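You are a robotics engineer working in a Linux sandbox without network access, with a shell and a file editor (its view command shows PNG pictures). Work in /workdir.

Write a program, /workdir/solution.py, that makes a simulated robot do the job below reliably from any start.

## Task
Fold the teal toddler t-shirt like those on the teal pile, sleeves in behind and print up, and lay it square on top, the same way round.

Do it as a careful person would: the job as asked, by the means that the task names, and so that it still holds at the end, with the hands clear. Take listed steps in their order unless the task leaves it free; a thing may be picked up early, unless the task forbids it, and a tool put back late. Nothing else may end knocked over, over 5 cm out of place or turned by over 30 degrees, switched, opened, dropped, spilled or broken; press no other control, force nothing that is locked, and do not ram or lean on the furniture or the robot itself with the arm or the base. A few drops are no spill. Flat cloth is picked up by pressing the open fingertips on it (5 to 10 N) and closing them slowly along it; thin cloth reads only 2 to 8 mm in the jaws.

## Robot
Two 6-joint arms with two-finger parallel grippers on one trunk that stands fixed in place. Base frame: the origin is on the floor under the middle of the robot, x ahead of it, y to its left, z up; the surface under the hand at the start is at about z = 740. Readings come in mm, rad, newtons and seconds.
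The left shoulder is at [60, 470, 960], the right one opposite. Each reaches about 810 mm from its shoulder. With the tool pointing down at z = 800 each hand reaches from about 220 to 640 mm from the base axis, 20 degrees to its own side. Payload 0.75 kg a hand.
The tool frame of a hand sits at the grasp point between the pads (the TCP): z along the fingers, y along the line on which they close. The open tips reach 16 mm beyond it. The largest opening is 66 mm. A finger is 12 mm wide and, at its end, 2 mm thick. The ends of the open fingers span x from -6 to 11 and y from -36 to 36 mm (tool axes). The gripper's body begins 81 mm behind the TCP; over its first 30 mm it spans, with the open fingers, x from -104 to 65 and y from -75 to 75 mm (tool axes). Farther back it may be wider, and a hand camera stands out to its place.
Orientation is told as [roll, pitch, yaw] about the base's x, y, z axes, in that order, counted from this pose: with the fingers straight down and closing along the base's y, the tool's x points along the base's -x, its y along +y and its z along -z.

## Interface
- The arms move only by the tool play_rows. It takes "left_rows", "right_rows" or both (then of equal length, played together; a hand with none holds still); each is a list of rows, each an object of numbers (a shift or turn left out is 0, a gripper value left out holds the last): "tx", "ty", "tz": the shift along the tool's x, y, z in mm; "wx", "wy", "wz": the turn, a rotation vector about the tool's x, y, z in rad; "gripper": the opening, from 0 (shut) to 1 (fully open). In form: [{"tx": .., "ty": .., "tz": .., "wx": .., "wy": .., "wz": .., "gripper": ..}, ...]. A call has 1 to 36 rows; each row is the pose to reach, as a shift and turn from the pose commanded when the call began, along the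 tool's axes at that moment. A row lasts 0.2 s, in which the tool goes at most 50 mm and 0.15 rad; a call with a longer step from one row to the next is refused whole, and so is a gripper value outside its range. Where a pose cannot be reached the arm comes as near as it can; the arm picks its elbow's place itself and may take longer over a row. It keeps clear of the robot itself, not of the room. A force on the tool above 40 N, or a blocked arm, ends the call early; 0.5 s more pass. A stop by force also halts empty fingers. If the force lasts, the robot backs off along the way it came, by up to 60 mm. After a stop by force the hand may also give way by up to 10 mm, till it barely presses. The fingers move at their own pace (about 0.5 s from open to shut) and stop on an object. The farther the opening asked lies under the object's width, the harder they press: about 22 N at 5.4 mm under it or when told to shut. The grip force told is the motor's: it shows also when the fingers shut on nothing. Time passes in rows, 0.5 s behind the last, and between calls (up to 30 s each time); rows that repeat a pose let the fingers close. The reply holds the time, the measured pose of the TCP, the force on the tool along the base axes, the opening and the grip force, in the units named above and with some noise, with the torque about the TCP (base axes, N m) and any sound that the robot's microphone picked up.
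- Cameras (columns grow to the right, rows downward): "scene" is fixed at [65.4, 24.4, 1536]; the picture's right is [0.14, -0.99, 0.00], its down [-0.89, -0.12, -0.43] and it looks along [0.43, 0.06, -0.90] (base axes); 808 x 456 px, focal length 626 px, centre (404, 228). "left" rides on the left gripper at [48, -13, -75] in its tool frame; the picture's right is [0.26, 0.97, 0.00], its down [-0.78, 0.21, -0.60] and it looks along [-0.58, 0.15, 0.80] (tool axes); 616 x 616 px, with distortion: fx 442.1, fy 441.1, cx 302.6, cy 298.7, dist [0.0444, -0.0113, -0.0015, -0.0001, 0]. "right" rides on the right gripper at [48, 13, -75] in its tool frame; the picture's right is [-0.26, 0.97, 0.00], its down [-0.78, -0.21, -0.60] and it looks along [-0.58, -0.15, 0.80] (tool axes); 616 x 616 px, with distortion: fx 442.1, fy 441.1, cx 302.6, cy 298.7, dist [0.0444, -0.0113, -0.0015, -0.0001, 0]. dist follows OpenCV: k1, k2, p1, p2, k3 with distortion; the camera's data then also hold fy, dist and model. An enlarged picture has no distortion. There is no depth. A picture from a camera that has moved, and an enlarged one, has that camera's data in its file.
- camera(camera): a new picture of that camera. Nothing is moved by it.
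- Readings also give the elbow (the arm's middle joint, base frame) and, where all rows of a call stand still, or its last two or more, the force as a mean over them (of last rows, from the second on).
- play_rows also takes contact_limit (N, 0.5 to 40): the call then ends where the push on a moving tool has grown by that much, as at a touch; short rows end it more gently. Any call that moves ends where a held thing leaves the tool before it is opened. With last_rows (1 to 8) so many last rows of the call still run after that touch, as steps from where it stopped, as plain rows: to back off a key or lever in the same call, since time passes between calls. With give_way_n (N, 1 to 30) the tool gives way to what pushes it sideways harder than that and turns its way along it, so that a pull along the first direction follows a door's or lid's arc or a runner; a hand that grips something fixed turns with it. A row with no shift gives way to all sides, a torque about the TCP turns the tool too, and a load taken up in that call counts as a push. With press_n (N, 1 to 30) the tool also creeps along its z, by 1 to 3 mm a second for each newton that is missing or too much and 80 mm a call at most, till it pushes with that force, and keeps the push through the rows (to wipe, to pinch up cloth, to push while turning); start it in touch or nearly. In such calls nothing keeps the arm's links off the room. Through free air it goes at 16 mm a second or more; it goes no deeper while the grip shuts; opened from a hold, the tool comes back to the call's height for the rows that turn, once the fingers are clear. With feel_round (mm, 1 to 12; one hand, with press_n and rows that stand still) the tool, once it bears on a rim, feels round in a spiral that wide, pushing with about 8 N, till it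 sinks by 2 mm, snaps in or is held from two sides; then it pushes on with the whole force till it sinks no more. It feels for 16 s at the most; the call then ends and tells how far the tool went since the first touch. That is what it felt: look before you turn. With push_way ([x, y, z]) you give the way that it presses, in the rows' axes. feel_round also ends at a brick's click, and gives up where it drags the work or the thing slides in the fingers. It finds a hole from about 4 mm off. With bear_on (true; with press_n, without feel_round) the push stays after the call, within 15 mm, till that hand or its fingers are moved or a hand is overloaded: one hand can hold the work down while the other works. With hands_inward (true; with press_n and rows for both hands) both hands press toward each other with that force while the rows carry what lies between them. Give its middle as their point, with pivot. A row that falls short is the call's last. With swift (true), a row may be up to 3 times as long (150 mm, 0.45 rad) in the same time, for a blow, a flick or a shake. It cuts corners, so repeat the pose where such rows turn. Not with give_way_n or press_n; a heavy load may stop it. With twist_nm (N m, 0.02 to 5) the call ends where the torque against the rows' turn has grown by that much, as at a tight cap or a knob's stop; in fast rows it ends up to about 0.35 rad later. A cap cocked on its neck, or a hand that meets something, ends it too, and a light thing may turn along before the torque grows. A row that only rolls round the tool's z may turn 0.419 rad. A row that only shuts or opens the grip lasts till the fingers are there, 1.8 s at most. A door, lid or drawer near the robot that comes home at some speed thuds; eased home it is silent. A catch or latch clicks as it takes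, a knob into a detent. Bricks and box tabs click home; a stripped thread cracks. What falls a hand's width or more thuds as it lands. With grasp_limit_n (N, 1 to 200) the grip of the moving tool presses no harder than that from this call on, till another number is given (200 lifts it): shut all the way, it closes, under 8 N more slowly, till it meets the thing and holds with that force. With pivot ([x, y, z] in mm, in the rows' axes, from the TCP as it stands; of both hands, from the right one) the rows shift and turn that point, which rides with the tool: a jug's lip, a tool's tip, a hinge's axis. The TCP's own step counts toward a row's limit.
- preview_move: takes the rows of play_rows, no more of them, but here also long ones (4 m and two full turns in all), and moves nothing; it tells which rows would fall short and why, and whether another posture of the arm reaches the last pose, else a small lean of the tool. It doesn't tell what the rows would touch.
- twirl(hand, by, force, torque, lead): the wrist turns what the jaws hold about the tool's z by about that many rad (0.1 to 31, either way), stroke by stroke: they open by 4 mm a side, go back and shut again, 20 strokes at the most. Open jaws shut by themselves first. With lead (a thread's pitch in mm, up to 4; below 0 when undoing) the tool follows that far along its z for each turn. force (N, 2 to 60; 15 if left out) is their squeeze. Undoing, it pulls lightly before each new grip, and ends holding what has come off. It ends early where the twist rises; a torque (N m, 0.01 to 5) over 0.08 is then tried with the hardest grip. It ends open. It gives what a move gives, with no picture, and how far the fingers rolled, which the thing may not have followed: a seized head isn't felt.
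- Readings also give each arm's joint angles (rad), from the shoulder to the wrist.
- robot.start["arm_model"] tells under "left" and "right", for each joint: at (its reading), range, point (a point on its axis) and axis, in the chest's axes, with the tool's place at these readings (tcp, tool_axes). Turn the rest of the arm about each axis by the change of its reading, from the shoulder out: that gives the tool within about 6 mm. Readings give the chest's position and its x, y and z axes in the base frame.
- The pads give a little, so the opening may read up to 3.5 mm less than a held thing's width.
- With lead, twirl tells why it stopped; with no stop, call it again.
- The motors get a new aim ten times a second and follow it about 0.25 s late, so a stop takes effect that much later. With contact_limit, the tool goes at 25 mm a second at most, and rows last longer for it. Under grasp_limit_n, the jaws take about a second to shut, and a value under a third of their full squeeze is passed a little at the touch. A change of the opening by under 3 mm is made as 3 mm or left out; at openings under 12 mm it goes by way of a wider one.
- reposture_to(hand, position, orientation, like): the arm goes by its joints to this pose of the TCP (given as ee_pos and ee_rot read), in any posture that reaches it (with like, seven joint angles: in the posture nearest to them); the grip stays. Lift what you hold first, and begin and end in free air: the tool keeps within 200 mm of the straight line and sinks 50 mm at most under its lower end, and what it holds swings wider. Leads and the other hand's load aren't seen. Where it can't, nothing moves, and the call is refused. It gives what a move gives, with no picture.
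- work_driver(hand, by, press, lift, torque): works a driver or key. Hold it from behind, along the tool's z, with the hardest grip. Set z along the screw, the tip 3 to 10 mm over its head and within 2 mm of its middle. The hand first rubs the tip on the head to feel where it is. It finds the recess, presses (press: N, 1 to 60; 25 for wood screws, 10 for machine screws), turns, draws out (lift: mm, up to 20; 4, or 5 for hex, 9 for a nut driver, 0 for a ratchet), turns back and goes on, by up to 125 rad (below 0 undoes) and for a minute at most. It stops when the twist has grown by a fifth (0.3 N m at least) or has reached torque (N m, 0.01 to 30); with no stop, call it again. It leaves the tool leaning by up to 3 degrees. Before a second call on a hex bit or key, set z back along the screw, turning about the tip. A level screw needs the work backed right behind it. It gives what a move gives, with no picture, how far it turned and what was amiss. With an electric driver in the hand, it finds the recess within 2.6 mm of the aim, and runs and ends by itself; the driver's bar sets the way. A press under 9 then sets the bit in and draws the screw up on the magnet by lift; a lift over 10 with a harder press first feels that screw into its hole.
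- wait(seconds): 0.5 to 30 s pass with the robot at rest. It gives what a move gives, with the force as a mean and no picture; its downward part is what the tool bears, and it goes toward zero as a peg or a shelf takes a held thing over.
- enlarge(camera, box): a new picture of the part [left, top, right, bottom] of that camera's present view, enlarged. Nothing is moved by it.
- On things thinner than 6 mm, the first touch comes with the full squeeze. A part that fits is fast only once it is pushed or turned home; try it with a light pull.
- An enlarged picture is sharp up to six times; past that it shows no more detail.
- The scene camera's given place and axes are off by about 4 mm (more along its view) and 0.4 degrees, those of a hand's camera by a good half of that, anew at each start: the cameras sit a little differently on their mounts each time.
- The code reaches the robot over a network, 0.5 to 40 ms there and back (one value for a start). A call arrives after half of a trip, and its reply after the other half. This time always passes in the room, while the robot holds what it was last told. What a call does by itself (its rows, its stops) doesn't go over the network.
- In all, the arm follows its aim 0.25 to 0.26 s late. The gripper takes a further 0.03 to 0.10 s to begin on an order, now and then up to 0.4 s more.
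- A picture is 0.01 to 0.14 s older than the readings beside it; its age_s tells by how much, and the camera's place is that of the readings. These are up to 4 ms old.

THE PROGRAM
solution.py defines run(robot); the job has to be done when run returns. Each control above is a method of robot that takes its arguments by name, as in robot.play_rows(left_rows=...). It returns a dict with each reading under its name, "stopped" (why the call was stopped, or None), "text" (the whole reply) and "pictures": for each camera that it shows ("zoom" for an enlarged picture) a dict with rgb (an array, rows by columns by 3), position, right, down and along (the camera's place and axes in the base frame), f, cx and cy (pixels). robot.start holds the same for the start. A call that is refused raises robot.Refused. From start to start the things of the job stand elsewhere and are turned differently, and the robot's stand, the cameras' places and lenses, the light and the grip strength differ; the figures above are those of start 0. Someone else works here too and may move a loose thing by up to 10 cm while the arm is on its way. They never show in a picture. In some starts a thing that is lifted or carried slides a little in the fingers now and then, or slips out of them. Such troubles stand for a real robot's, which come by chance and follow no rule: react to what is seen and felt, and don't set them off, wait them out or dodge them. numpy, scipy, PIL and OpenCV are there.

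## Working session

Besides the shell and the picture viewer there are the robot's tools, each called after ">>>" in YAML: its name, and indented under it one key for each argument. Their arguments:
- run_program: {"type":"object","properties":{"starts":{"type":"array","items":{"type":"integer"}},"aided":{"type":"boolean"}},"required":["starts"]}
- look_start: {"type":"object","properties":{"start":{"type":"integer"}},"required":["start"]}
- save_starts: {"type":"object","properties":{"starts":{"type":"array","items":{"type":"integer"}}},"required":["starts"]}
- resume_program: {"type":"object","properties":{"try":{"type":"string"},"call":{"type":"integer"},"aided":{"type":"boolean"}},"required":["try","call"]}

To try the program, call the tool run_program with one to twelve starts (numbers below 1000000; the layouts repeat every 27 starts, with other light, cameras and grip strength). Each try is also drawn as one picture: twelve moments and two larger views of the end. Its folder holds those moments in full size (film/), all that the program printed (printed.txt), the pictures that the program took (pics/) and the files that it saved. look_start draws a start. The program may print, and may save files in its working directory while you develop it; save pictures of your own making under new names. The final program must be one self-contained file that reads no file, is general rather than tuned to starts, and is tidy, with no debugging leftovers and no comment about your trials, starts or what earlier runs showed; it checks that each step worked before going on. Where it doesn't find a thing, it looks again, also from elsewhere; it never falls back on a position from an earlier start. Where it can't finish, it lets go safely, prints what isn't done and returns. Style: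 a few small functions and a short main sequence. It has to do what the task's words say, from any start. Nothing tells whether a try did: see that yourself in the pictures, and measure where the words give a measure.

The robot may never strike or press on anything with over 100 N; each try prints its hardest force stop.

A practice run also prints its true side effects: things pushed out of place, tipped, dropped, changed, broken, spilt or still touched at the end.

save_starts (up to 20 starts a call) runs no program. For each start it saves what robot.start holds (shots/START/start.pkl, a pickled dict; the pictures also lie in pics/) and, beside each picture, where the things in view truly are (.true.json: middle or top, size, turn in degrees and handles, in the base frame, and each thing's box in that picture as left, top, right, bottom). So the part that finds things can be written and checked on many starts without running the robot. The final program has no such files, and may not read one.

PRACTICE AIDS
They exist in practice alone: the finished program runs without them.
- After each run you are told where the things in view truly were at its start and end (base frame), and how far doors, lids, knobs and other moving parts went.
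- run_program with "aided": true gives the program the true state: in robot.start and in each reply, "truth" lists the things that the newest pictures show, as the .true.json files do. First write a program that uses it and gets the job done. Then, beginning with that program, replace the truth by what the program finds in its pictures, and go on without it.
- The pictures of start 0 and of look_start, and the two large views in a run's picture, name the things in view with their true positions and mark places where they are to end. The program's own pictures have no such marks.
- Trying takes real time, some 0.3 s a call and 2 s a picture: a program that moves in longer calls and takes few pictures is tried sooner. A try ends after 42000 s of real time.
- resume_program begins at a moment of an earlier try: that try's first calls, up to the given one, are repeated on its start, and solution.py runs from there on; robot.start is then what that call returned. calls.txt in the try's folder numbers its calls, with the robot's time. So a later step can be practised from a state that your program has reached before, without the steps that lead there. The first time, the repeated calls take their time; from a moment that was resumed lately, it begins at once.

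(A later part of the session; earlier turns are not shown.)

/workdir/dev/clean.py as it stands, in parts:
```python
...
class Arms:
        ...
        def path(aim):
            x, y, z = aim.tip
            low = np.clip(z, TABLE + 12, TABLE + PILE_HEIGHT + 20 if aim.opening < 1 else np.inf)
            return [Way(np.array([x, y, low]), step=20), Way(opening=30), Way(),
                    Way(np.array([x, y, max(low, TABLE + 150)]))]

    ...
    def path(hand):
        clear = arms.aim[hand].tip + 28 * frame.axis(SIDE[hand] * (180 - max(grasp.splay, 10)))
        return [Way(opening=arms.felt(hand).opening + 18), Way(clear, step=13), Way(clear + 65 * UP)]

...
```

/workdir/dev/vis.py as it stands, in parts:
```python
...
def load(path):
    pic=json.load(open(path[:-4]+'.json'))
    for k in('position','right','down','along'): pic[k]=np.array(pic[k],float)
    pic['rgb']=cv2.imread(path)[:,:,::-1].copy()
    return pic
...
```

>>> run_program:
  starts: [243,244,245,246,247,248,249,250,251,252,253,254]
  aided: true

```text
start 243: the program ran to its end; ended at 287 s after 171 calls; force stops 0; side effects: none; picture: runs/035_start243/film.png
truly, at the start (base frame, mm): teal toddler t-shirt middle [439.0, 88.0, 742.0], its own corners (two of the hem, then the upper outer ends) [[215.0, -33.0, 742.0], [256.0, 265.0, 743.0], [570.0, 303.0, 743.0], [508.0, -153.0, 743.0]], the middle of its top edge [617.0, 64.0, 742.0], 100% lying open; folded teal t-shirt middle [376.0, -301.0, 770.0], turned -104.0 degrees; folded teal t-shirt middle [381.0, -298.0, 750.0], turned -107.0 degrees
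truly, at the end (base frame, mm): teal toddler t-shirt middle [377.0, -313.0, 789.0], its own corners (two of the hem, then the upper outer ends) [[410.0, -395.0, 782.0], [330.0, -398.0, 783.0], [318.0, -320.0, 790.0], [415.0, -280.0, 788.0]], the middle of its top edge [358.0, -409.0, 773.0], 32% lying open; folded teal t-shirt middle [359.0, -301.0, 770.0], turned -85.0 degrees; folded teal t-shirt middle [398.0, -282.0, 750.0], turned -87.0 degrees
The shirt is not folded neatly on the pile: it sticks out over the pile's edge

start 244: the program ran to its end; ended at 314 s after 189 calls; force stops 0; side effects: none; picture: runs/035_start244/film.png
truly, at the start (base frame, mm): teal toddler t-shirt middle [433.0, 64.0, 742.0], its own corners (two of the hem, then the upper outer ends) [[233.0, -93.0, 742.0], [223.0, 208.0, 743.0], [526.0, 298.0, 743.0], [542.0, -162.0, 743.0]], the middle of its top edge [613.0, 70.0, 742.0], 100% lying open; folded teal t-shirt middle [320.0, -409.0, 770.0], turned -94.0 degrees; folded teal t-shirt middle [325.0, -404.0, 750.0], turned -96.0 degrees
truly, at the end (base frame, mm): teal toddler t-shirt middle [589.0, -19.0, 752.0], its own corners (two of the hem, then the upper outer ends) [[679.0, 4.0, 749.0], [677.0, -43.0, 749.0], [581.0, -15.0, 768.0], [583.0, 0.0, 745.0]], the middle of its top edge [679.0, -20.0, 758.0], 27% lying open; folded teal t-shirt middle [329.0, -406.0, 770.0], turned -96.0 degrees; folded teal t-shirt middle [340.0, -401.0, 750.0], turned -96.0 degrees
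The shirt is not folded neatly on the pile: a place is out of reach

start 245: the program ran to its end; ended at 246 s after 157 calls; force stops 0; side effects: none; picture: runs/035_start245/film.png
truly, at the start (base frame, mm): teal toddler t-shirt middle [454.0, 43.0, 742.0], its own corners (two of the hem, then the upper outer ends) [[244.0, -101.0, 742.0], [254.0, 200.0, 743.0], [562.0, 270.0, 743.0], [548.0, -190.0, 743.0]], the middle of its top edge [634.0, 37.0, 742.0], 100% lying open; folded teal t-shirt middle [424.0, -363.0, 770.0], turned -79.0 degrees
truly, at the end (base frame, mm): teal toddler t-shirt middle [427.0, -362.0, 790.0], its own corners (two of the hem, then the upper outer ends) [[504.0, -337.0, 770.0], [516.0, -376.0, 771.0], [443.0, -393.0, 790.0], [428.0, -299.0, 797.0]], the middle of its top edge [513.0, -357.0, 769.0], 28% lying open; folded teal t-shirt middle [385.0, -373.0, 770.0], turned -76.0 degrees; folded teal t-shirt middle [432.0, -356.0, 750.0], turned -82.0 degrees
The shirt is not folded neatly on the pile: it sticks out over the pile's edge

start 246: the program ran to its end; ended at 276 s after 174 calls; force stops 1, the hardest at 45 N; side effects: pressed pile tipped; pressed pile was pushed out of place; pressed pile was pushed out of place; picture: runs/035_start246/film.png
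truly, at the start (base frame, mm): teal toddler t-shirt middle [435.0, -54.0, 742.0], its own corners (two of the hem, then the upper outer ends) [[220.0, -191.0, 742.0], [241.0, 110.0, 742.0], [551.0, 168.0, 743.0], [520.0, -291.0, 743.0]], the middle of its top edge [614.0, -67.0, 742.0], 100% lying open; folded teal t-shirt middle [339.0, -520.0, 770.0], turned -61.0 degrees; folded teal t-shirt middle [339.0, -513.0, 750.0], turned -63.0 degrees
truly, at the end (base frame, mm): teal toddler t-shirt middle [337.0, -535.0, 780.0], its own corners (two of the hem, then the upper outer ends) [[409.0, -496.0, 777.0], [423.0, -556.0, 765.0], [356.0, -524.0, 745.0], [321.0, -507.0, 814.0]], the middle of its top edge [411.0, -474.0, 796.0], 24% lying open; folded teal t-shirt middle [322.0, -498.0, 776.0], turned 126.0 degrees; folded teal t-shirt middle [446.0, -698.0, 750.0], turned 29.0 degrees
The shirt is not folded neatly on the pile: it sticks out over the pile's edge

start 247: the program ran to its end; ended at 276 s after 175 calls; force stops 0; side effects: none; picture: runs/035_start247/film.png
truly, at the start (base frame, mm): teal toddler t-shirt middle [442.0, 28.0, 742.0], its own corners (two of the hem, then the upper outer ends) [[244.0, -132.0, 742.0], [230.0, 169.0, 743.0], [532.0, 263.0, 743.0], [554.0, -197.0, 743.0]], the middle of its top edge [622.0, 37.0, 742.0], 100% lying open; folded teal t-shirt middle [357.0, -430.0, 770.0], turned -92.0 degrees; folded teal t-shirt middle [363.0, -425.0, 750.0], turned -95.0 degrees
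truly, at the end (base frame, mm): teal toddler t-shirt middle [334.0, -430.0, 792.0], its own corners (two of the hem, then the upper outer ends) [[439.0, -402.0, 791.0], [412.0, -470.0, 796.0], [305.0, -455.0, 788.0], [322.0, -340.0, 787.0]], the middle of its top edge [422.0, -452.0, 790.0], 30% lying open; folded teal t-shirt middle [341.0, -425.0, 770.0], turned -102.0 degrees; folded teal t-shirt middle [351.0, -416.0, 750.0], turned -96.0 degrees

start 248: the program ran to its end; ended at 264 s after 157 calls; force stops 0; side effects: none; picture: runs/035_start248/film.png
truly, at the start (base frame, mm): teal toddler t-shirt middle [438.0, 49.0, 742.0], its own corners (two of the hem, then the upper outer ends) [[217.0, -77.0, 742.0], [251.0, 222.0, 742.0], [564.0, 267.0, 743.0], [512.0, -191.0, 743.0]], the middle of its top edge [617.0, 29.0, 742.0], 100% lying open; folded teal t-shirt middle [454.0, -430.0, 770.0], turned -81.0 degrees; folded teal t-shirt middle [459.0, -420.0, 750.0], turned -84.0 degrees
truly, at the end (base frame, mm): teal toddler t-shirt middle [441.0, -416.0, 791.0], its own corners (two of the hem, then the upper outer ends) [[522.0, -387.0, 779.0], [532.0, -439.0, 775.0], [451.0, -465.0, 790.0], [439.0, -383.0, 791.0]], the middle of its top edge [531.0, -401.0, 774.0], 29% lying open; folded teal t-shirt middle [415.0, -417.0, 770.0], turned -83.0 degrees; folded teal t-shirt middle [459.0, -406.0, 750.0], turned -83.0 degrees
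The shirt is not folded neatly on the pile: it sticks out over the pile's edge

start 249: the program ran to its end; ended at 274 s after 163 calls; force stops 0; side effects: pressed pile was pushed out of place; picture: runs/035_start249/film.png
truly, at the start (base frame, mm): teal toddler t-shirt middle [413.0, -26.0, 742.0], its own corners (two of the hem, then the upper outer ends) [[187.0, -142.0, 742.0], [234.0, 155.0, 742.0], [549.0, 186.0, 743.0], [477.0, -269.0, 743.0]], the middle of its top edge [591.0, -54.0, 742.0], 100% lying open; folded teal t-shirt middle [439.0, -407.0, 770.0], turned -62.0 degrees; folded teal t-shirt middle [440.0, -399.0, 750.0], turned -64.0 degrees
truly, at the end (base frame, mm): teal toddler t-shirt middle [438.0, -418.0, 783.0], its own corners (two of the hem, then the upper outer ends) [[495.0, -357.0, 776.0], [516.0, -391.0, 766.0], [449.0, -415.0, 778.0], [419.0, -405.0, 785.0]], the middle of its top edge [518.0, -384.0, 764.0], 27% lying open; folded teal t-shirt middle [409.0, -426.0, 763.0], turned -65.0 degrees; folded teal t-shirt middle [402.0, -265.0, 750.0], turned -37.0 degrees
The shirt is not folded neatly on the pile: it sticks out over the pile's edge

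start 250: the program ran to its end; ended at 297 s after 172 calls; force stops 0; side effects: none; picture: runs/035_start250/film.png
truly, at the start (base frame, mm): teal toddler t-shirt middle [454.0, 134.0, 742.0], its own corners (two of the hem, then the upper outer ends) [[307.0, -72.0, 742.0], [213.0, 214.0, 743.0], [479.0, 385.0, 743.0], [622.0, -53.0, 743.0]], the middle of its top edge [626.0, 190.0, 742.0], 100% lying open; folded teal t-shirt middle [421.0, -275.0, 770.0], turned -58.0 degrees; folded teal t-shirt middle [421.0, -270.0, 750.0], turned -61.0 degrees
truly, at the end (base frame, mm): teal toddler t-shirt middle [413.0, -266.0, 792.0], its own corners (two of the hem, then the upper outer ends) [[474.0, -198.0, 789.0], [511.0, -250.0, 789.0], [422.0, -276.0, 786.0], [359.0, -255.0, 786.0]], the middle of its top edge [492.0, -217.0, 787.0], 30% lying open; folded teal t-shirt middle [424.0, -263.0, 770.0], turned -61.0 degrees; folded teal t-shirt middle [429.0, -259.0, 750.0], turned -61.0 degrees

start 251: the program ran to its end; ended at 257 s after 161 calls; force stops 0; side effects: pressed pile was pushed out of place; picture: runs/035_start251/film.png
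truly, at the start (base frame, mm): teal toddler t-shirt middle [420.0, 64.0, 742.0], its own corners (two of the hem, then the upper outer ends) [[191.0, -46.0, 742.0], [246.0, 250.0, 742.0], [561.0, 272.0, 743.0], [477.0, -181.0, 743.0]], the middle of its top edge [597.0, 31.0, 742.0], 100% lying open; folded teal t-shirt middle [369.0, -359.0, 770.0], turned -86.0 degrees; folded teal t-shirt middle [374.0, -353.0, 750.0], turned -89.0 degrees
truly, at the end (base frame, mm): teal toddler t-shirt middle [384.0, -351.0, 792.0], its own corners (two of the hem, then the upper outer ends) [[455.0, -302.0, 789.0], [475.0, -359.0, 787.0], [423.0, -391.0, 790.0], [369.0, -291.0, 792.0]], the middle of its top edge [480.0, -338.0, 778.0], 29% lying open; folded teal t-shirt middle [365.0, -356.0, 770.0], turned -79.0 degrees; folded teal t-shirt middle [390.0, -297.0, 750.0], turned -79.0 degrees

start 252: the program ran to its end; ended at 176 s after 119 calls; force stops 0; side effects: none; picture: runs/035_start252/film.png
truly, at the start (base frame, mm): teal toddler t-shirt middle [438.0, 72.0, 742.0], its own corners (two of the hem, then the upper outer ends) [[192.0, 8.0, 742.0], [303.0, 288.0, 742.0], [617.0, 249.0, 743.0], [448.0, -179.0, 743.0]], the middle of its top edge [606.0, 6.0, 742.0], 100% lying open; folded teal t-shirt middle [463.0, -377.0, 770.0], turned -70.0 degrees; folded teal t-shirt middle [466.0, -366.0, 750.0], turned -73.0 degrees
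truly, at the end (base frame, mm): teal toddler t-shirt middle [403.0, -14.0, 753.0], its own corners (two of the hem, then the upper outer ends) [[323.0, -54.0, 749.0], [323.0, 11.0, 749.0], [405.0, 18.0, 751.0], [424.0, -38.0, 747.0]], the middle of its top edge [300.0, -6.0, 743.0], 31% lying open; folded teal t-shirt middle [471.0, -405.0, 770.0], turned -72.0 degrees; folded teal t-shirt middle [474.0, -391.0, 750.0], turned -74.0 degrees
The shirt is not folded neatly on the pile: the folded shirt has been moved

start 253: the program ran to its end; ended at 269 s after 169 calls; force stops 0; side effects: pressed pile was pushed out of place; picture: runs/035_start253/film.png
truly, at the start (base frame, mm): teal toddler t-shirt middle [444.0, 47.0, 742.0], its own corners (two of the hem, then the upper outer ends) [[303.0, -165.0, 742.0], [201.0, 118.0, 742.0], [461.0, 298.0, 743.0], [618.0, -135.0, 743.0]], the middle of its top edge [614.0, 108.0, 742.0], 100% lying open; folded teal t-shirt middle [440.0, -383.0, 770.0], turned -74.0 degrees
truly, at the end (base frame, mm): teal toddler t-shirt middle [435.0, -425.0, 784.0], its own corners (two of the hem, then the upper outer ends) [[486.0, -345.0, 790.0], [523.0, -395.0, 780.0], [420.0, -443.0, 776.0], [399.0, -416.0, 788.0]], the middle of its top edge [501.0, -364.0, 784.0], 29% lying open; folded teal t-shirt middle [418.0, -409.0, 766.0], turned -49.0 degrees; folded teal t-shirt middle [382.0, -301.0, 750.0], turned -64.0 degrees

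start 254: the program ran to its end; ended at 303 s after 183 calls; force stops 0; side effects: none; picture: runs/035_start254/film.png
truly, at the start (base frame, mm): teal toddler t-shirt middle [437.0, 115.0, 742.0], its own corners (two of the hem, then the upper outer ends) [[239.0, -45.0, 742.0], [225.0, 256.0, 742.0], [527.0, 350.0, 743.0], [549.0, -110.0, 743.0]], the middle of its top edge [617.0, 124.0, 742.0], 100% lying open; folded teal t-shirt middle [446.0, -387.0, 770.0], turned -96.0 degrees; folded teal t-shirt middle [451.0, -383.0, 750.0], turned -99.0 degrees
truly, at the end (base frame, mm): teal toddler t-shirt middle [588.0, 3.0, 752.0], its own corners (two of the hem, then the upper outer ends) [[655.0, 62.0, 749.0], [675.0, 11.0, 752.0], [566.0, -22.0, 746.0], [592.0, 44.0, 749.0]], the middle of its top edge [682.0, 37.0, 753.0], 29% lying open; folded teal t-shirt middle [433.0, -386.0, 770.0], turned -98.0 degrees; folded teal t-shirt middle [446.0, -381.0, 750.0], turned -98.0 degrees
The shirt is not folded neatly on the pile: a place is out of reach
```

```bash
cd /workdir; cp src/main.py dev/main_035.py; python3 dev/g.py 035 all 'fold_in_half' 4 400 150; grep -H TROUBLE runs/035_*/log.txt | cut -c1-200
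```

```text
runs/035_start243/log.txt:TROUBLE turn_round.turn_round.slide.check_unmoved the folded shirt has been moved
runs/035_start243/log.txt:TROUBLE check_square it sticks out over the pile's edge
runs/035_start244/log.txt:TROUBLE bring.see.look_down a place is out of reach
runs/035_start244/log.txt:TROUBLE bring.see.look_down a place is out of reach
runs/035_start244/log.txt:TROUBLE lay_on_pile.see.look_down a place is out of reach
runs/035_start244/log.txt:TROUBLE lay_on_pile.see.look_down a place is out of reach
runs/035_start244/log.txt:TROUBLE lay_on_pile.see.look_down a place is out of reach
runs/035_start245/log.txt:TROUBLE check_square it sticks out over the pile's edge
runs/035_start246/log.txt:TROUBLE check_square it sticks out over the pile's edge
runs/035_start246/log.txt:TROUBLE put_back.push.push_pile stopped in row 19 (right hand): the force on the tool passed its limit at 45 N (the readings are from after the stop); the commanded pose is n
runs/035_start247/log.txt:TROUBLE fold_in_half.carry.carry stopped in row 8 (right hand): the held thing left the tool; the commanded pose is now the measured one
runs/035_start248/log.txt:TROUBLE check_square it sticks out over the pile's edge
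runs/035_start249/log.txt:TROUBLE check_square it sticks out over the pile's edge
runs/035_start252/log.txt:TROUBLE turn_round.turn_round.slide.check_unmoved the folded shirt has been moved
runs/035_start252/log.txt:TROUBLE turn_round.turn_round.slide.check_unmoved the folded shirt has been moved
runs/035_start252/log.txt:TROUBLE turn_round.turn_round.slide.check_unmoved the folded shirt has been moved
runs/035_start254/log.txt:TROUBLE bring.see.look_down a place is out of reach
runs/035_start254/log.txt:TROUBLE bring.see.look_down a place is out of reach
runs/035_start254/log.txt:TROUBLE lay_on_pile.see.look_down a place is out of reach
runs/035_start254/log.txt:TROUBLE lay_on_pile.see.look_down a place is out of reach
runs/035_start254/log.txt:TROUBLE lay_on_pile.see.look_down a place is out of reach
```

View /workdir/m.png

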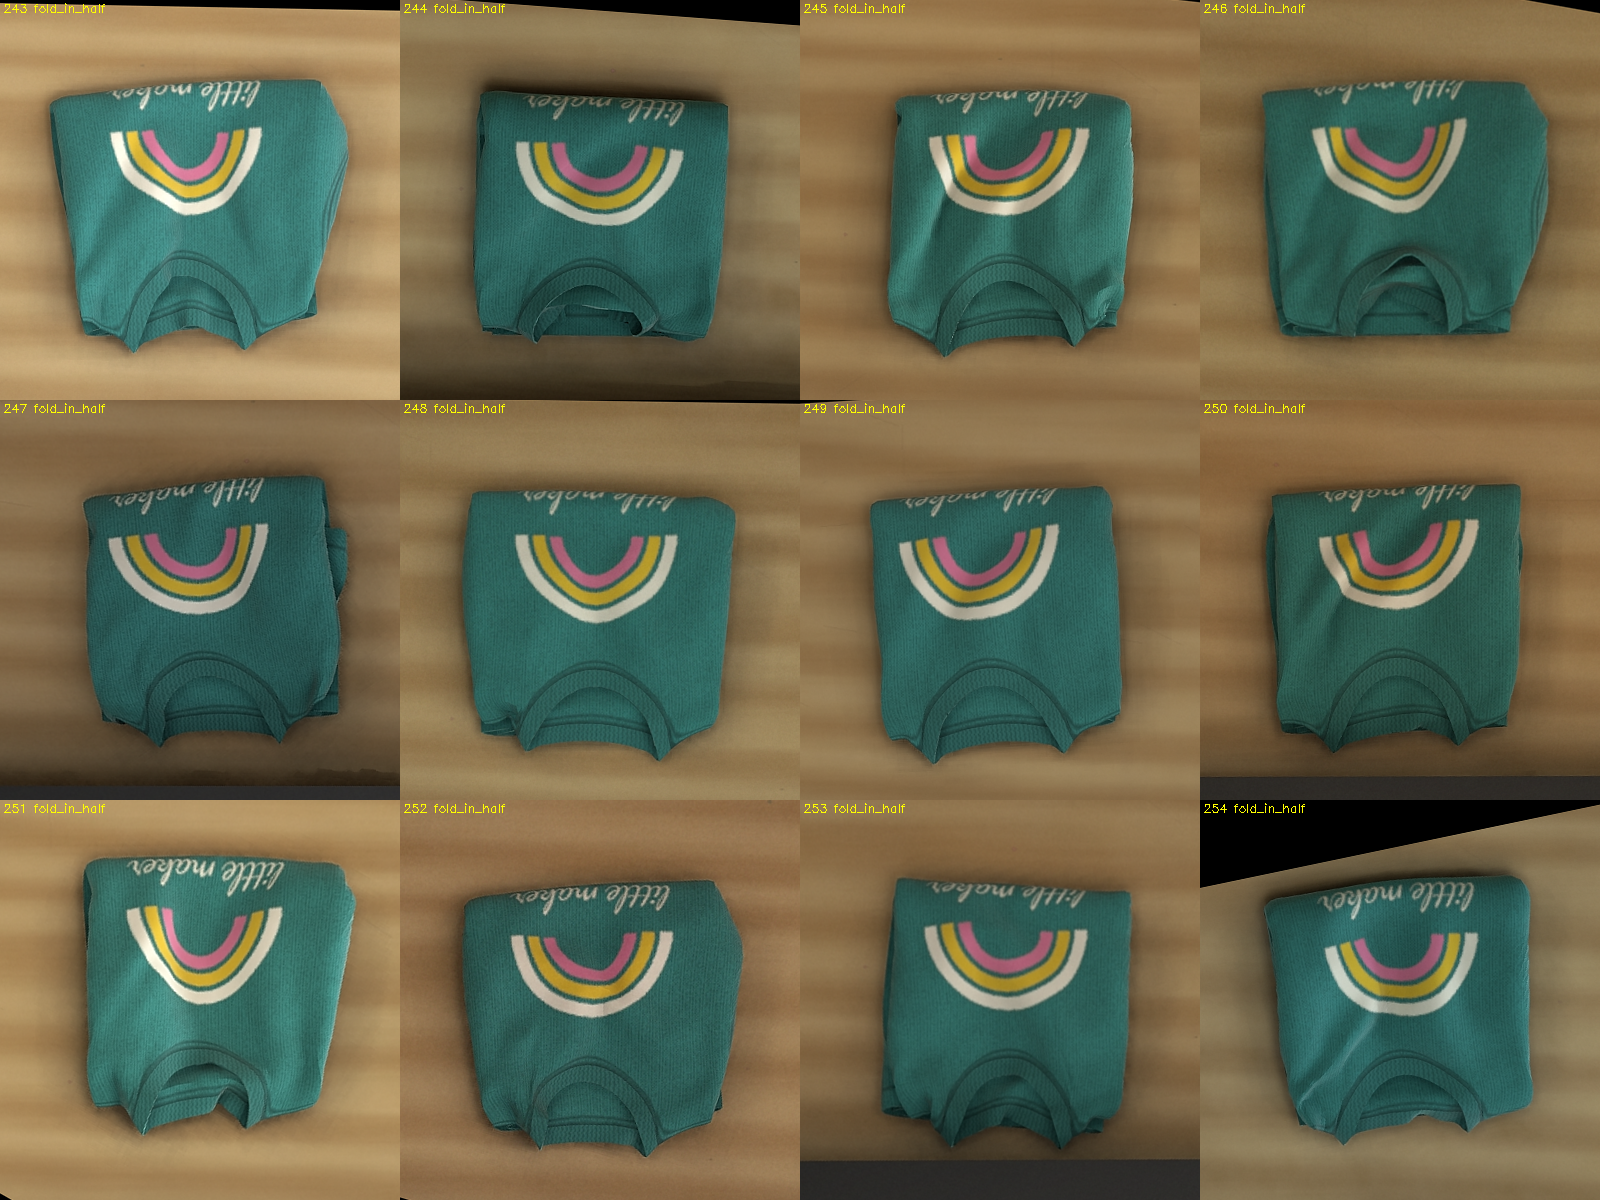

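```bash
cd /workdir; python3 dev/g.py 035 all 'meet_pile' 4 400 150; cp m.png m1.png; python3 dev/g.py 035 all 'lay_on_pile' 4 400 170; python3 dev/fin.py '035*' snap check_square lay_on_pile.pkl
```

```text
035_start243
  147_s_lay_on_pile.pkl        pile [311.0, -32.0, 770.0] 5 | 167x170 yaw  -4 far  42 near -75 L  -6 R   3 top 829 neck [ 32. -98.]
  149_s_snap.lay_on_pile.end.p pile [311.0, -32.0, 770.0] 5 | 171x171 yaw  -5 far   7 near -35 L -17 R  16 top 826 neck [  -9. -109.]
  154_s_check_square.see.pkl   pile [311.0, -32.0, 770.0] 5 | 192x172 yaw  -6 far   7 near -15 L -19 R   9 top 813 neck [  -9. -107.]
035_start244

035_start245
  133_s_lay_on_pile.pkl        pile [293.0, -72.0, 770.0] 22 | 147x172 yaw  -9 far  67 near -121 L  -9 R   6 top 821 neck [169. -15.]
  135_s_snap.lay_on_pile.end.p pile [293.0, -72.0, 770.0] 22 | 149x172 yaw  -9 far  35 near -87 L  -5 R   2 top 819 neck [134. -11.]
  140_s_check_square.see.pkl   pile [293.0, -72.0, 770.0] 22 | 172x175 yaw -10 far  29 near -59 L  -6 R  -4 top 810 neck [126. -13.]
035_start246
  133_s_lay_on_pile.pkl        pile [287.0, -23.0, 770.0] 0 | 144x193 yaw   1 far  28 near -83 L  -1 R  18 top 823 neck [130.  -9.]
  135_s_snap.lay_on_pile.end.p pile [287.0, -23.0, 770.0] 0 | 161x168 yaw  -5 far  18 near -58 L -10 R  15 top 820 neck [111.  -6.]
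  140_s_check_square.see.pkl   pile [287.0, -23.0, 770.0] 0 | 179x167 yaw  -4 far  18 near -38 L -13 R  12 top 809 neck [111.  -6.]
035_start247
  153_s_lay_on_pile.pkl        pile [327.0, -24.0, 770.0] 11 | 158x168 yaw   1 far  14 near -56 L  -4 R  -1 top 817 neck [113.  -5.]
  155_s_snap.lay_on_pile.end.p pile [327.0, -24.0, 770.0] 11 | 163x174 yaw   1 far  -4 near -32 L  -4 R   0 top 815 neck [91. -3.]
  160_s_check_square.see.pkl   pile [327.0, -24.0, 770.0] 11 | 181x176 yaw   1 far  -4 near -13 L  -4 R   1 top 814 neck [84. -8.]
035_start248
  133_s_lay_on_pile.pkl        pile [294.0, -72.0, 770.0] 21 | 147x177 yaw   0 far  54 near -107 L   0 R   5 top 815 neck [156.  -3.]
  135_s_snap.lay_on_pile.end.p pile [294.0, -72.0, 770.0] 21 | 149x178 yaw   0 far  26 near -76 L   4 R   2 top 814 neck [125.  -1.]
  140_s_check_square.see.pkl   pile [294.0, -72.0, 770.0] 21 | 165x180 yaw  -0 far  15 near -50 L   8 R  -3 top 808 neck [117.   6.]
035_start249
  134_s_lay_on_pile.pkl        pile [286.0, -69.0, 770.0] 23 | 152x168 yaw   1 far  54 near -102 L -12 R   4 top 826 neck [156. -11.]
  136_s_snap.lay_on_pile.end.p pile [286.0, -69.0, 770.0] 23 | 154x167 yaw   1 far  24 near -69 L  -9 R  -0 top 822 neck [124.  -7.]
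  141_s_check_square.see.pkl   pile [286.0, -69.0, 770.0] 23 | 170x171 yaw   1 far  20 near -49 L -10 R   1 top 812 neck [122.  -9.]
035_start250
  150_s_lay_on_pile.pkl        pile [340.0, -49.0, 770.0] 20 | 158x163 yaw   3 far  15 near -57 L  -1 R  -4 top 816 neck [112.   5.]
  152_s_snap.lay_on_pile.end.p pile [340.0, -49.0, 770.0] 20 | 164x170 yaw   2 far  -1 near -35 L  -0 R  -2 top 813 neck [92.  4.]
  157_s_check_square.see.pkl   pile [340.0, -49.0, 770.0] 20 | 182x172 yaw   2 far -10 near  -7 L   3 R  -5 top 812 neck [82.  9.]
035_start251
  139_s_lay_on_pile.pkl        pile [316.0, -35.0, 770.0] 12 | 152x180 yaw  -3 far  30 near -77 L  -1 R   3 top 820 neck [135.  -7.]
  141_s_snap.lay_on_pile.end.p pile [316.0, -35.0, 770.0] 12 | 153x180 yaw  -3 far   7 near -54 L   8 R  -4 top 817 neck [115.   2.]
  146_s_check_square.see.pkl   pile [316.0, -35.0, 770.0] 12 | 172x178 yaw  -3 far   6 near -33 L   2 R  -5 top 812 neck [116.  -2.]
035_start252

035_start253
  142_s_lay_on_pile.pkl        pile [316.0, -49.0, 770.0] 21 | 151x162 yaw  -0 far  26 near -74 L -18 R   6 top 831 neck [118.  -2.]
  144_s_snap.lay_on_pile.end.p pile [316.0, -49.0, 770.0] 21 | 155x168 yaw  -0 far   7 near -50 L -15 R   6 top 829 neck [102.   0.]
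  149_s_check_square.see.pkl   pile [316.0, -49.0, 770.0] 21 | 182x168 yaw  -2 far   2 near -20 L -18 R   6 top 811 neck [93. -8.]
035_start254
```

View /workdir/m1.png

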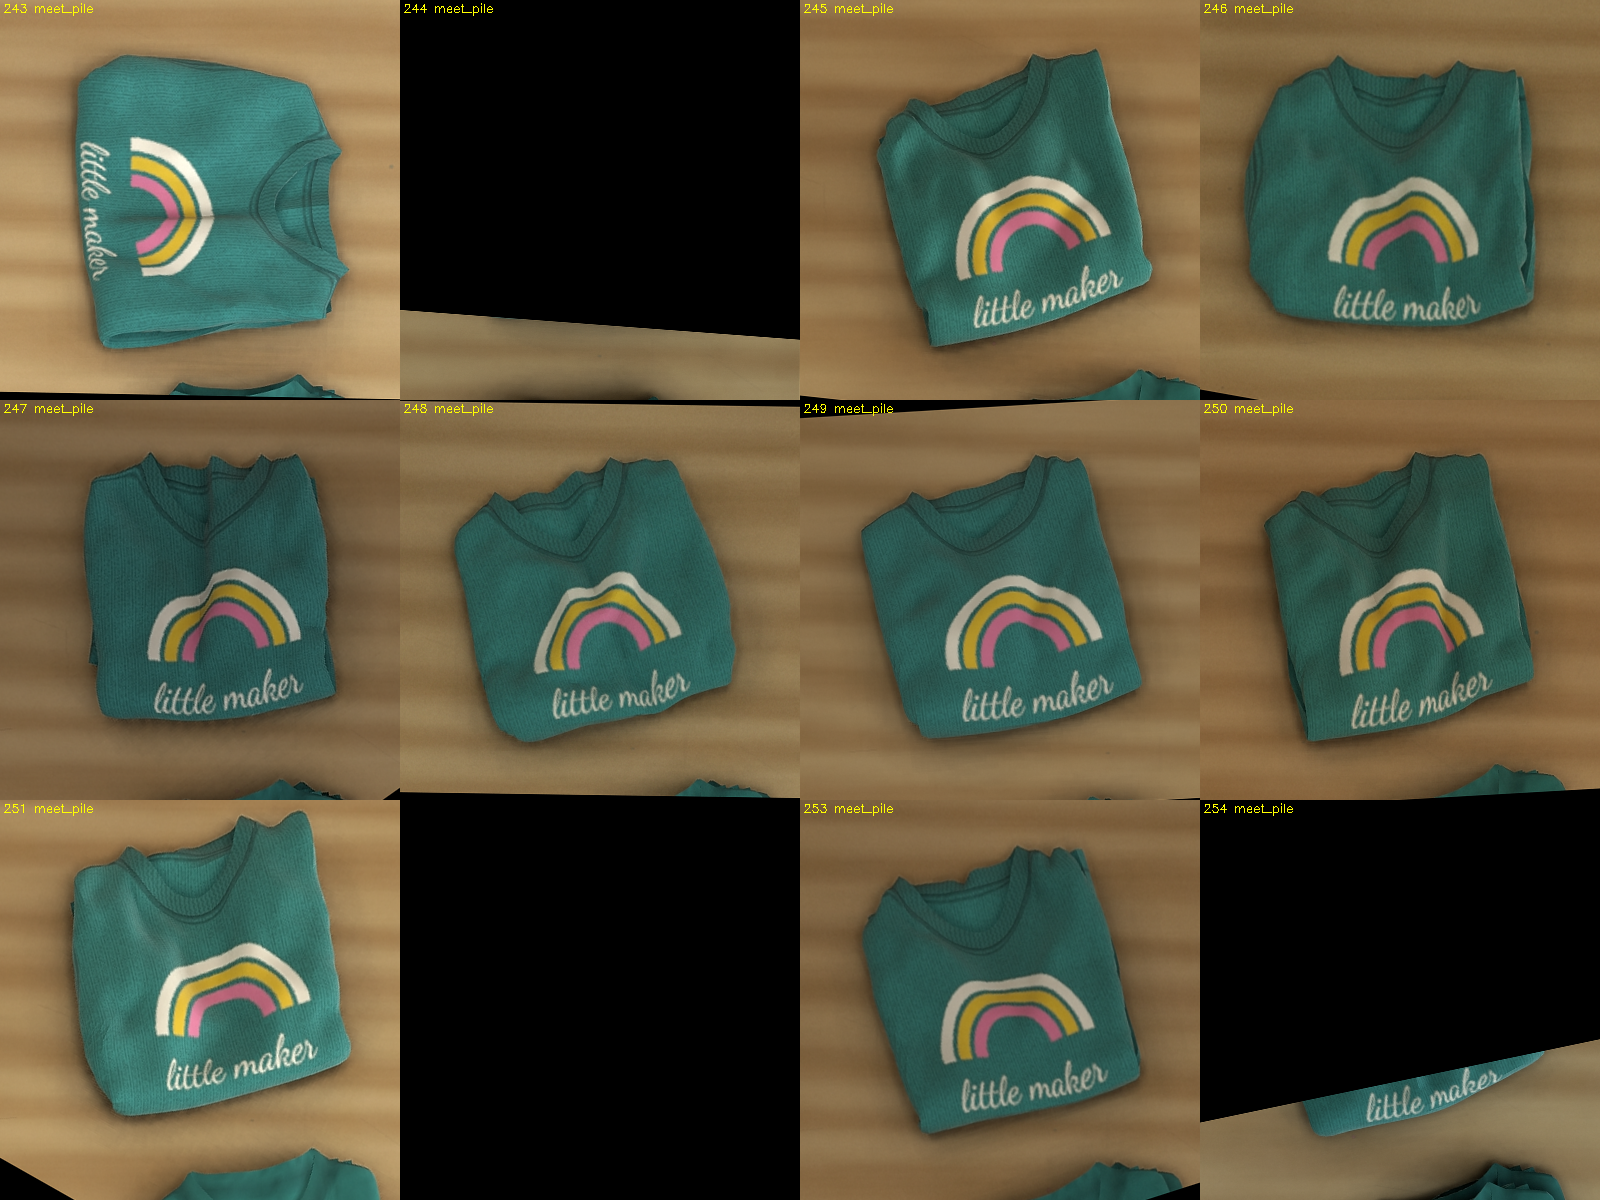

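View /workdir/m.png

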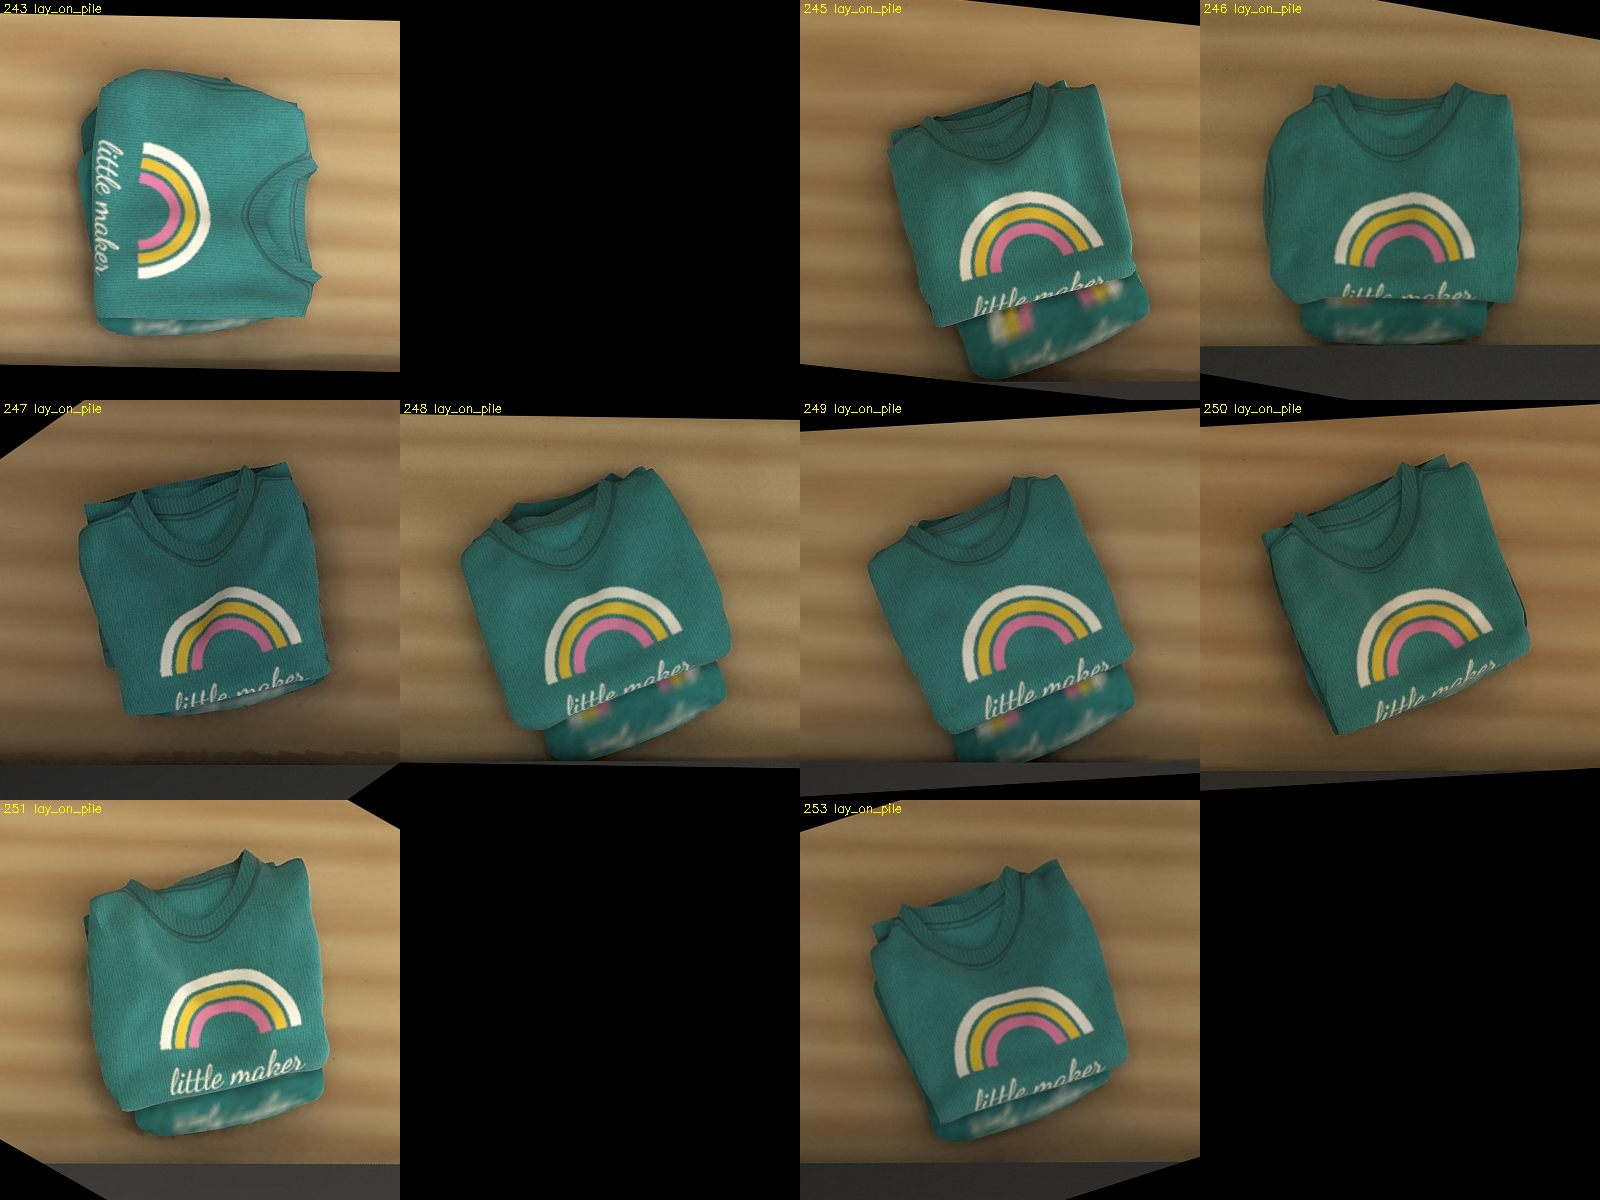

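```bash
cd /workdir; cat > dev/p2.py <<'E'
import sys,glob,os,pickle,numpy as np
for d in sorted(glob.glob(f'/workdir/runs/{sys.argv[1]}'),key=lambda s:int(s.split('start')[-1])):
    print(d[-3:]); last=None
    for f in sorted(glob.glob(d+'/[0-9]*.pkl')):
        if not any(k in f for k in('lay_on','put_back','check_sq','fetch')): continue
        r=pickle.load(open(f,'rb')); ps=sorted([x for x in r.get('truth',[]) if 'folded' in x['name']],key=lambda x:-x['centre'][2])
        s=' '.join(f"{np.array(p['centre'],int)} {p['yaw']+90:.0f}" for p in ps)
        if s!=last and ps: print('  ',os.path.basename(f)[:34].ljust(34),s,' hands',np.round(r['left_ee_pos']).astype(int),np.round(r['right_ee_pos']).astype(int))
        last=s
E
python3 dev/p2.py '035*'; python3 dev/g.py 035 245,248,250,251 '*snap.lay_on_pile.mid,*s_lay_on_pile,*snap.lay_on_pile.end' 3 450 220
```

```text
243
   126_r_fetch.spot.spot_pile.look_do [ 361 -340  770] -18 [ 367 -334  750] -19  hands [343 400 962] [ 338 -346  907]
   132_s_fetch.see.pkl                [338 -29 770] 5 [350 -33 750] 4  hands [341 401 962] [ 343 -401  962]
   147_s_lay_on_pile.pkl              [311 -32 770] 5 [350 -33 750] 4  hands [279  38 808] [ 295 -117  812]
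   164_r_put_back.spot.spot_pile.look [ 306 -152  770] -10 [ 347 -142  750] -12  hands [342 402 960] [ 336 -174  908]
   169_r_put_back.spot.spot_pile.look [ 359 -301  770] 5 [ 398 -282  750] 3  hands [340 402 961] [ 355 -308  904]
244
   146_r_fetch.spot.spot_pile.look_do [ 320 -409  770] -4 [ 325 -404  750] -6  hands [340 401 962] [ 298 -404  903]
   152_s_fetch.see.pkl                [344  -7 770] 4 [350 -16 750] 3  hands [339 401 963] [ 343 -400  958]
   182_r_put_back.spot.spot_pile.look [ 335 -174  770] -6 [ 347 -169  750] -5  hands [342 402 963] [ 306 -174  906]
   187_r_put_back.spot.spot_pile.look [ 329 -406  770] -6 [ 340 -401  750] -6  hands [340 402 963] [ 306 -402  905]
245
   111_r_fetch.spot.spot_pile.look_do [ 424 -363  770] 11 [ 429 -354  750] 8  hands [343 399 964] [ 398 -375  905]
   117_s_fetch.see.pkl                [345 -50 770] 15 [353 -53 750] 14  hands [341 400 965] [ 343 -400  961]
   133_s_lay_on_pile.pkl              [293 -72 770] 22 [341 -57 750] 15  hands [289  16 808] [ 335 -130  811]
   140_s_check_square.see.pkl         [293 -72 770] 22  hands [340 400 960] [ 338 -400  956]
   150_r_put_back.spot.spot_pile.look [ 329 -176  770] 23  hands [344 404 962] [ 336 -182  907]
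   155_r_put_back.spot.spot_pile.look [ 385 -373  770] 14  hands [342 404 963] [ 398 -373  906]
246
   112_r_fetch.spot.spot_pile.look_do [ 339 -520  770] 29 [ 339 -513  750] 27  hands [340 400 963] [ 320 -548  908]
   118_s_fetch.see.pkl                [313 -24 770] 1 [314 -32 750] 1  hands [339 400 964] [ 344 -399  963]
   133_s_lay_on_pile.pkl              [287 -23 770] 0 [313 -32 750] 1  hands [268  60 812] [ 274 -116  810]
   150_r_put_back.spot.spot_pile.look [ 291 -176  770] 10 [ 310 -134  750] 4  hands [340 403 960] [ 299 -180  907]
   157_r_put_back.spot.spot_pile.look [ 335 -383  776] 208  hands [339 403 960] [ 293 -201  906]
   159_r_put_back.spot.spot_pile.look [ 335 -383  776] 208 [ 446 -698  750] 119  hands [339 403 960] [ 405 -392 1045]
   168_r_put_back.spot.spot_pile.look [ 322 -498  776] 216 [ 446 -698  750] 119  hands [339 403 960] [ 330 -544  905]
247
   132_r_fetch.spot.spot_pile.look_do [ 357 -430  770] -2 [ 363 -425  750] -5  hands [344 401 963] [ 332 -418  906]
   138_s_fetch.see.pkl                [327 -24 770] 11 [334 -30 750] 9  hands [342 402 964] [ 342 -400  964]
   168_r_put_back.spot.spot_pile.look [ 336 -163  770] 1 [ 345 -147  750] 6  hands [342 401 962] [ 316 -176  910]
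   173_r_put_back.spot.spot_pile.look [ 341 -425  770] -12 [ 351 -416  750] -6  hands [341 402 962] [ 335 -418  905]
248
   111_r_fetch.spot.spot_pile.look_do [ 454 -430  770] 9 [ 459 -420  750] 6  hands [344 399 960] [ 426 -418  905]
   117_s_fetch.see.pkl                [335 -55 770] 19 [343 -59 750] 18  hands [343 400 961] [ 342 -399  963]
   133_s_lay_on_pile.pkl              [294 -72 770] 21 [343 -60 750] 18  hands [275  11 810] [ 333 -152  812]
   150_r_put_back.spot.spot_pile.look [ 326 -174  770] 14 [ 374 -157  750] 12  hands [341 400 960] [ 328 -184  908]
   155_r_put_back.spot.spot_pile.look [ 415 -417  770] 7 [ 459 -406  750] 7  hands [340 400 961] [ 427 -417  906]
249
   113_r_fetch.spot.spot_pile.look_do [ 439 -407  770] 28 [ 440 -399  750] 26  hands [341 402 961] [ 415 -420  907]
   119_s_fetch.see.pkl                [325 -53 770] 23 [332 -57 750] 22  hands [340 403 962] [ 343 -400  962]
   134_s_lay_on_pile.pkl              [286 -69 770] 23 [332 -57 750] 21  hands [268   3 817] [ 323 -144  813]
   141_s_check_square.see.pkl         [286 -69 770] 23 [332 -57 750] 22  hands [337 400 959] [ 337 -402  961]
   151_r_put_back.spot.spot_pile.look [ 327 -164  770] 23 [340 -77 750] 22  hands [344 402 964] [ 322 -187  907]
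   156_r_put_back.spot.spot_pile.look [ 468 -389  763] 52 [ 402 -265  750] 53  hands [343 402 965] [ 413 -418  907]
   161_r_put_back.spot.spot_pile.look [ 409 -426  763] 25 [ 402 -265  750] 53  hands [343 402 966] [ 404 -432  899]
250
   128_r_fetch.spot.spot_pile.look_do [ 484 -386  770] 31 [ 484 -378  750] 30  hands [343 402 962] [ 460 -404  906]
   134_s_fetch.see.pkl                [340 -49 770] 20 [349 -51 750] 19  hands [342 403 963] [ 344 -400  963]
   157_s_check_square.see.pkl         [340 -49 770] 20  hands [338 401 960] [ 337 -402  959]
   165_r_put_back.spot.spot_pile.look [ 384 -170  770] 23  hands [342 402 962] [ 359 -186  909]
   170_r_put_back.spot.spot_pile.look [ 424 -263  770] 29  hands [341 402 962] [ 396 -289  908]
251
   111_r_fetch.spot.spot_pile.look_do [ 369 -359  770] 4 [ 374 -353  750] 1  hands [343 400 963] [ 342 -370  906]
   117_s_fetch.see.pkl                [340 -29 770] 11 [346 -33 750] 11  hands [342 401 964] [ 341 -400  963]
   134_l_snap.lay_on_pile.pinch.pkl   [340 -29 770] 11  hands [504  90 754] [540 -66 759]
   139_s_lay_on_pile.pkl              [316 -35 770] 12  hands [274  51 809] [ 314 -119  812]
   154_r_put_back.spot.spot_pile.look [ 328 -169  770] 13  hands [342 402 963] [ 326 -177  906]
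   159_r_put_back.spot.spot_pile.look [ 365 -356  770] 11 [ 390 -297  750] 11  hands [341 402 963] [ 345 -367  911]
252
   115_r_put_back.spot.spot_pile.look [ 471 -405  770] 18 [ 474 -391  750] 16  hands [342 400 963] [ 448 -421  906]
253
   119_r_fetch.spot.spot_pile.look_do [ 440 -383  770] 16 [ 443 -372  750] 14  hands [341 402 964] [ 406 -379  905]
   125_s_fetch.see.pkl                [332 -45 770] 23 [342 -50 750] 19  hands [340 403 964] [ 342 -400  961]
   140_s_snap.lay_on_pile.mid.pkl     [326 -46 770] 22 [342 -50 750] 19  hands [376  52 825] [425 -96 825]
   142_s_lay_on_pile.pkl              [316 -49 770] 21 [342 -50 750] 19  hands [273   7 814] [ 322 -141  813]
   149_s_check_square.see.pkl         [316 -49 770] 21  hands [339 400 963] [ 339 -399  957]
   157_r_put_back.spot.spot_pile.look [ 366 -159  772] 25 [351 -76 750] 22  hands [343 402 961] [ 341 -182  909]
   162_r_put_back.spot.spot_pile.look [ 490 -331  768] 45 [ 429 -258  750] 46  hands [342 402 961] [ 407 -377  905]
   167_r_put_back.spot.spot_pile.look [ 418 -409  766] 41 [ 382 -301  750] 26  hands [341 402 962] [ 397 -391  897]
254
   140_r_fetch.spot.spot_pile.look_do [ 446 -387  770] -6 [ 451 -383  750] -9  hands [343 399 959] [ 422 -380  906]
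   146_s_fetch.see.pkl                [345 -52 770] 23 [356 -55 750] 20  hands [342 399 961] [ 342 -401  962]
   176_r_put_back.spot.spot_pile.look [ 378 -182  770] 8 [ 390 -173  750] 8  hands [343 400 960] [ 358 -178  908]
   181_r_put_back.spot.spot_pile.look [ 433 -386  770] -8 [ 446 -381  750] -8  hands [342 400 960] [ 422 -380  906]
```

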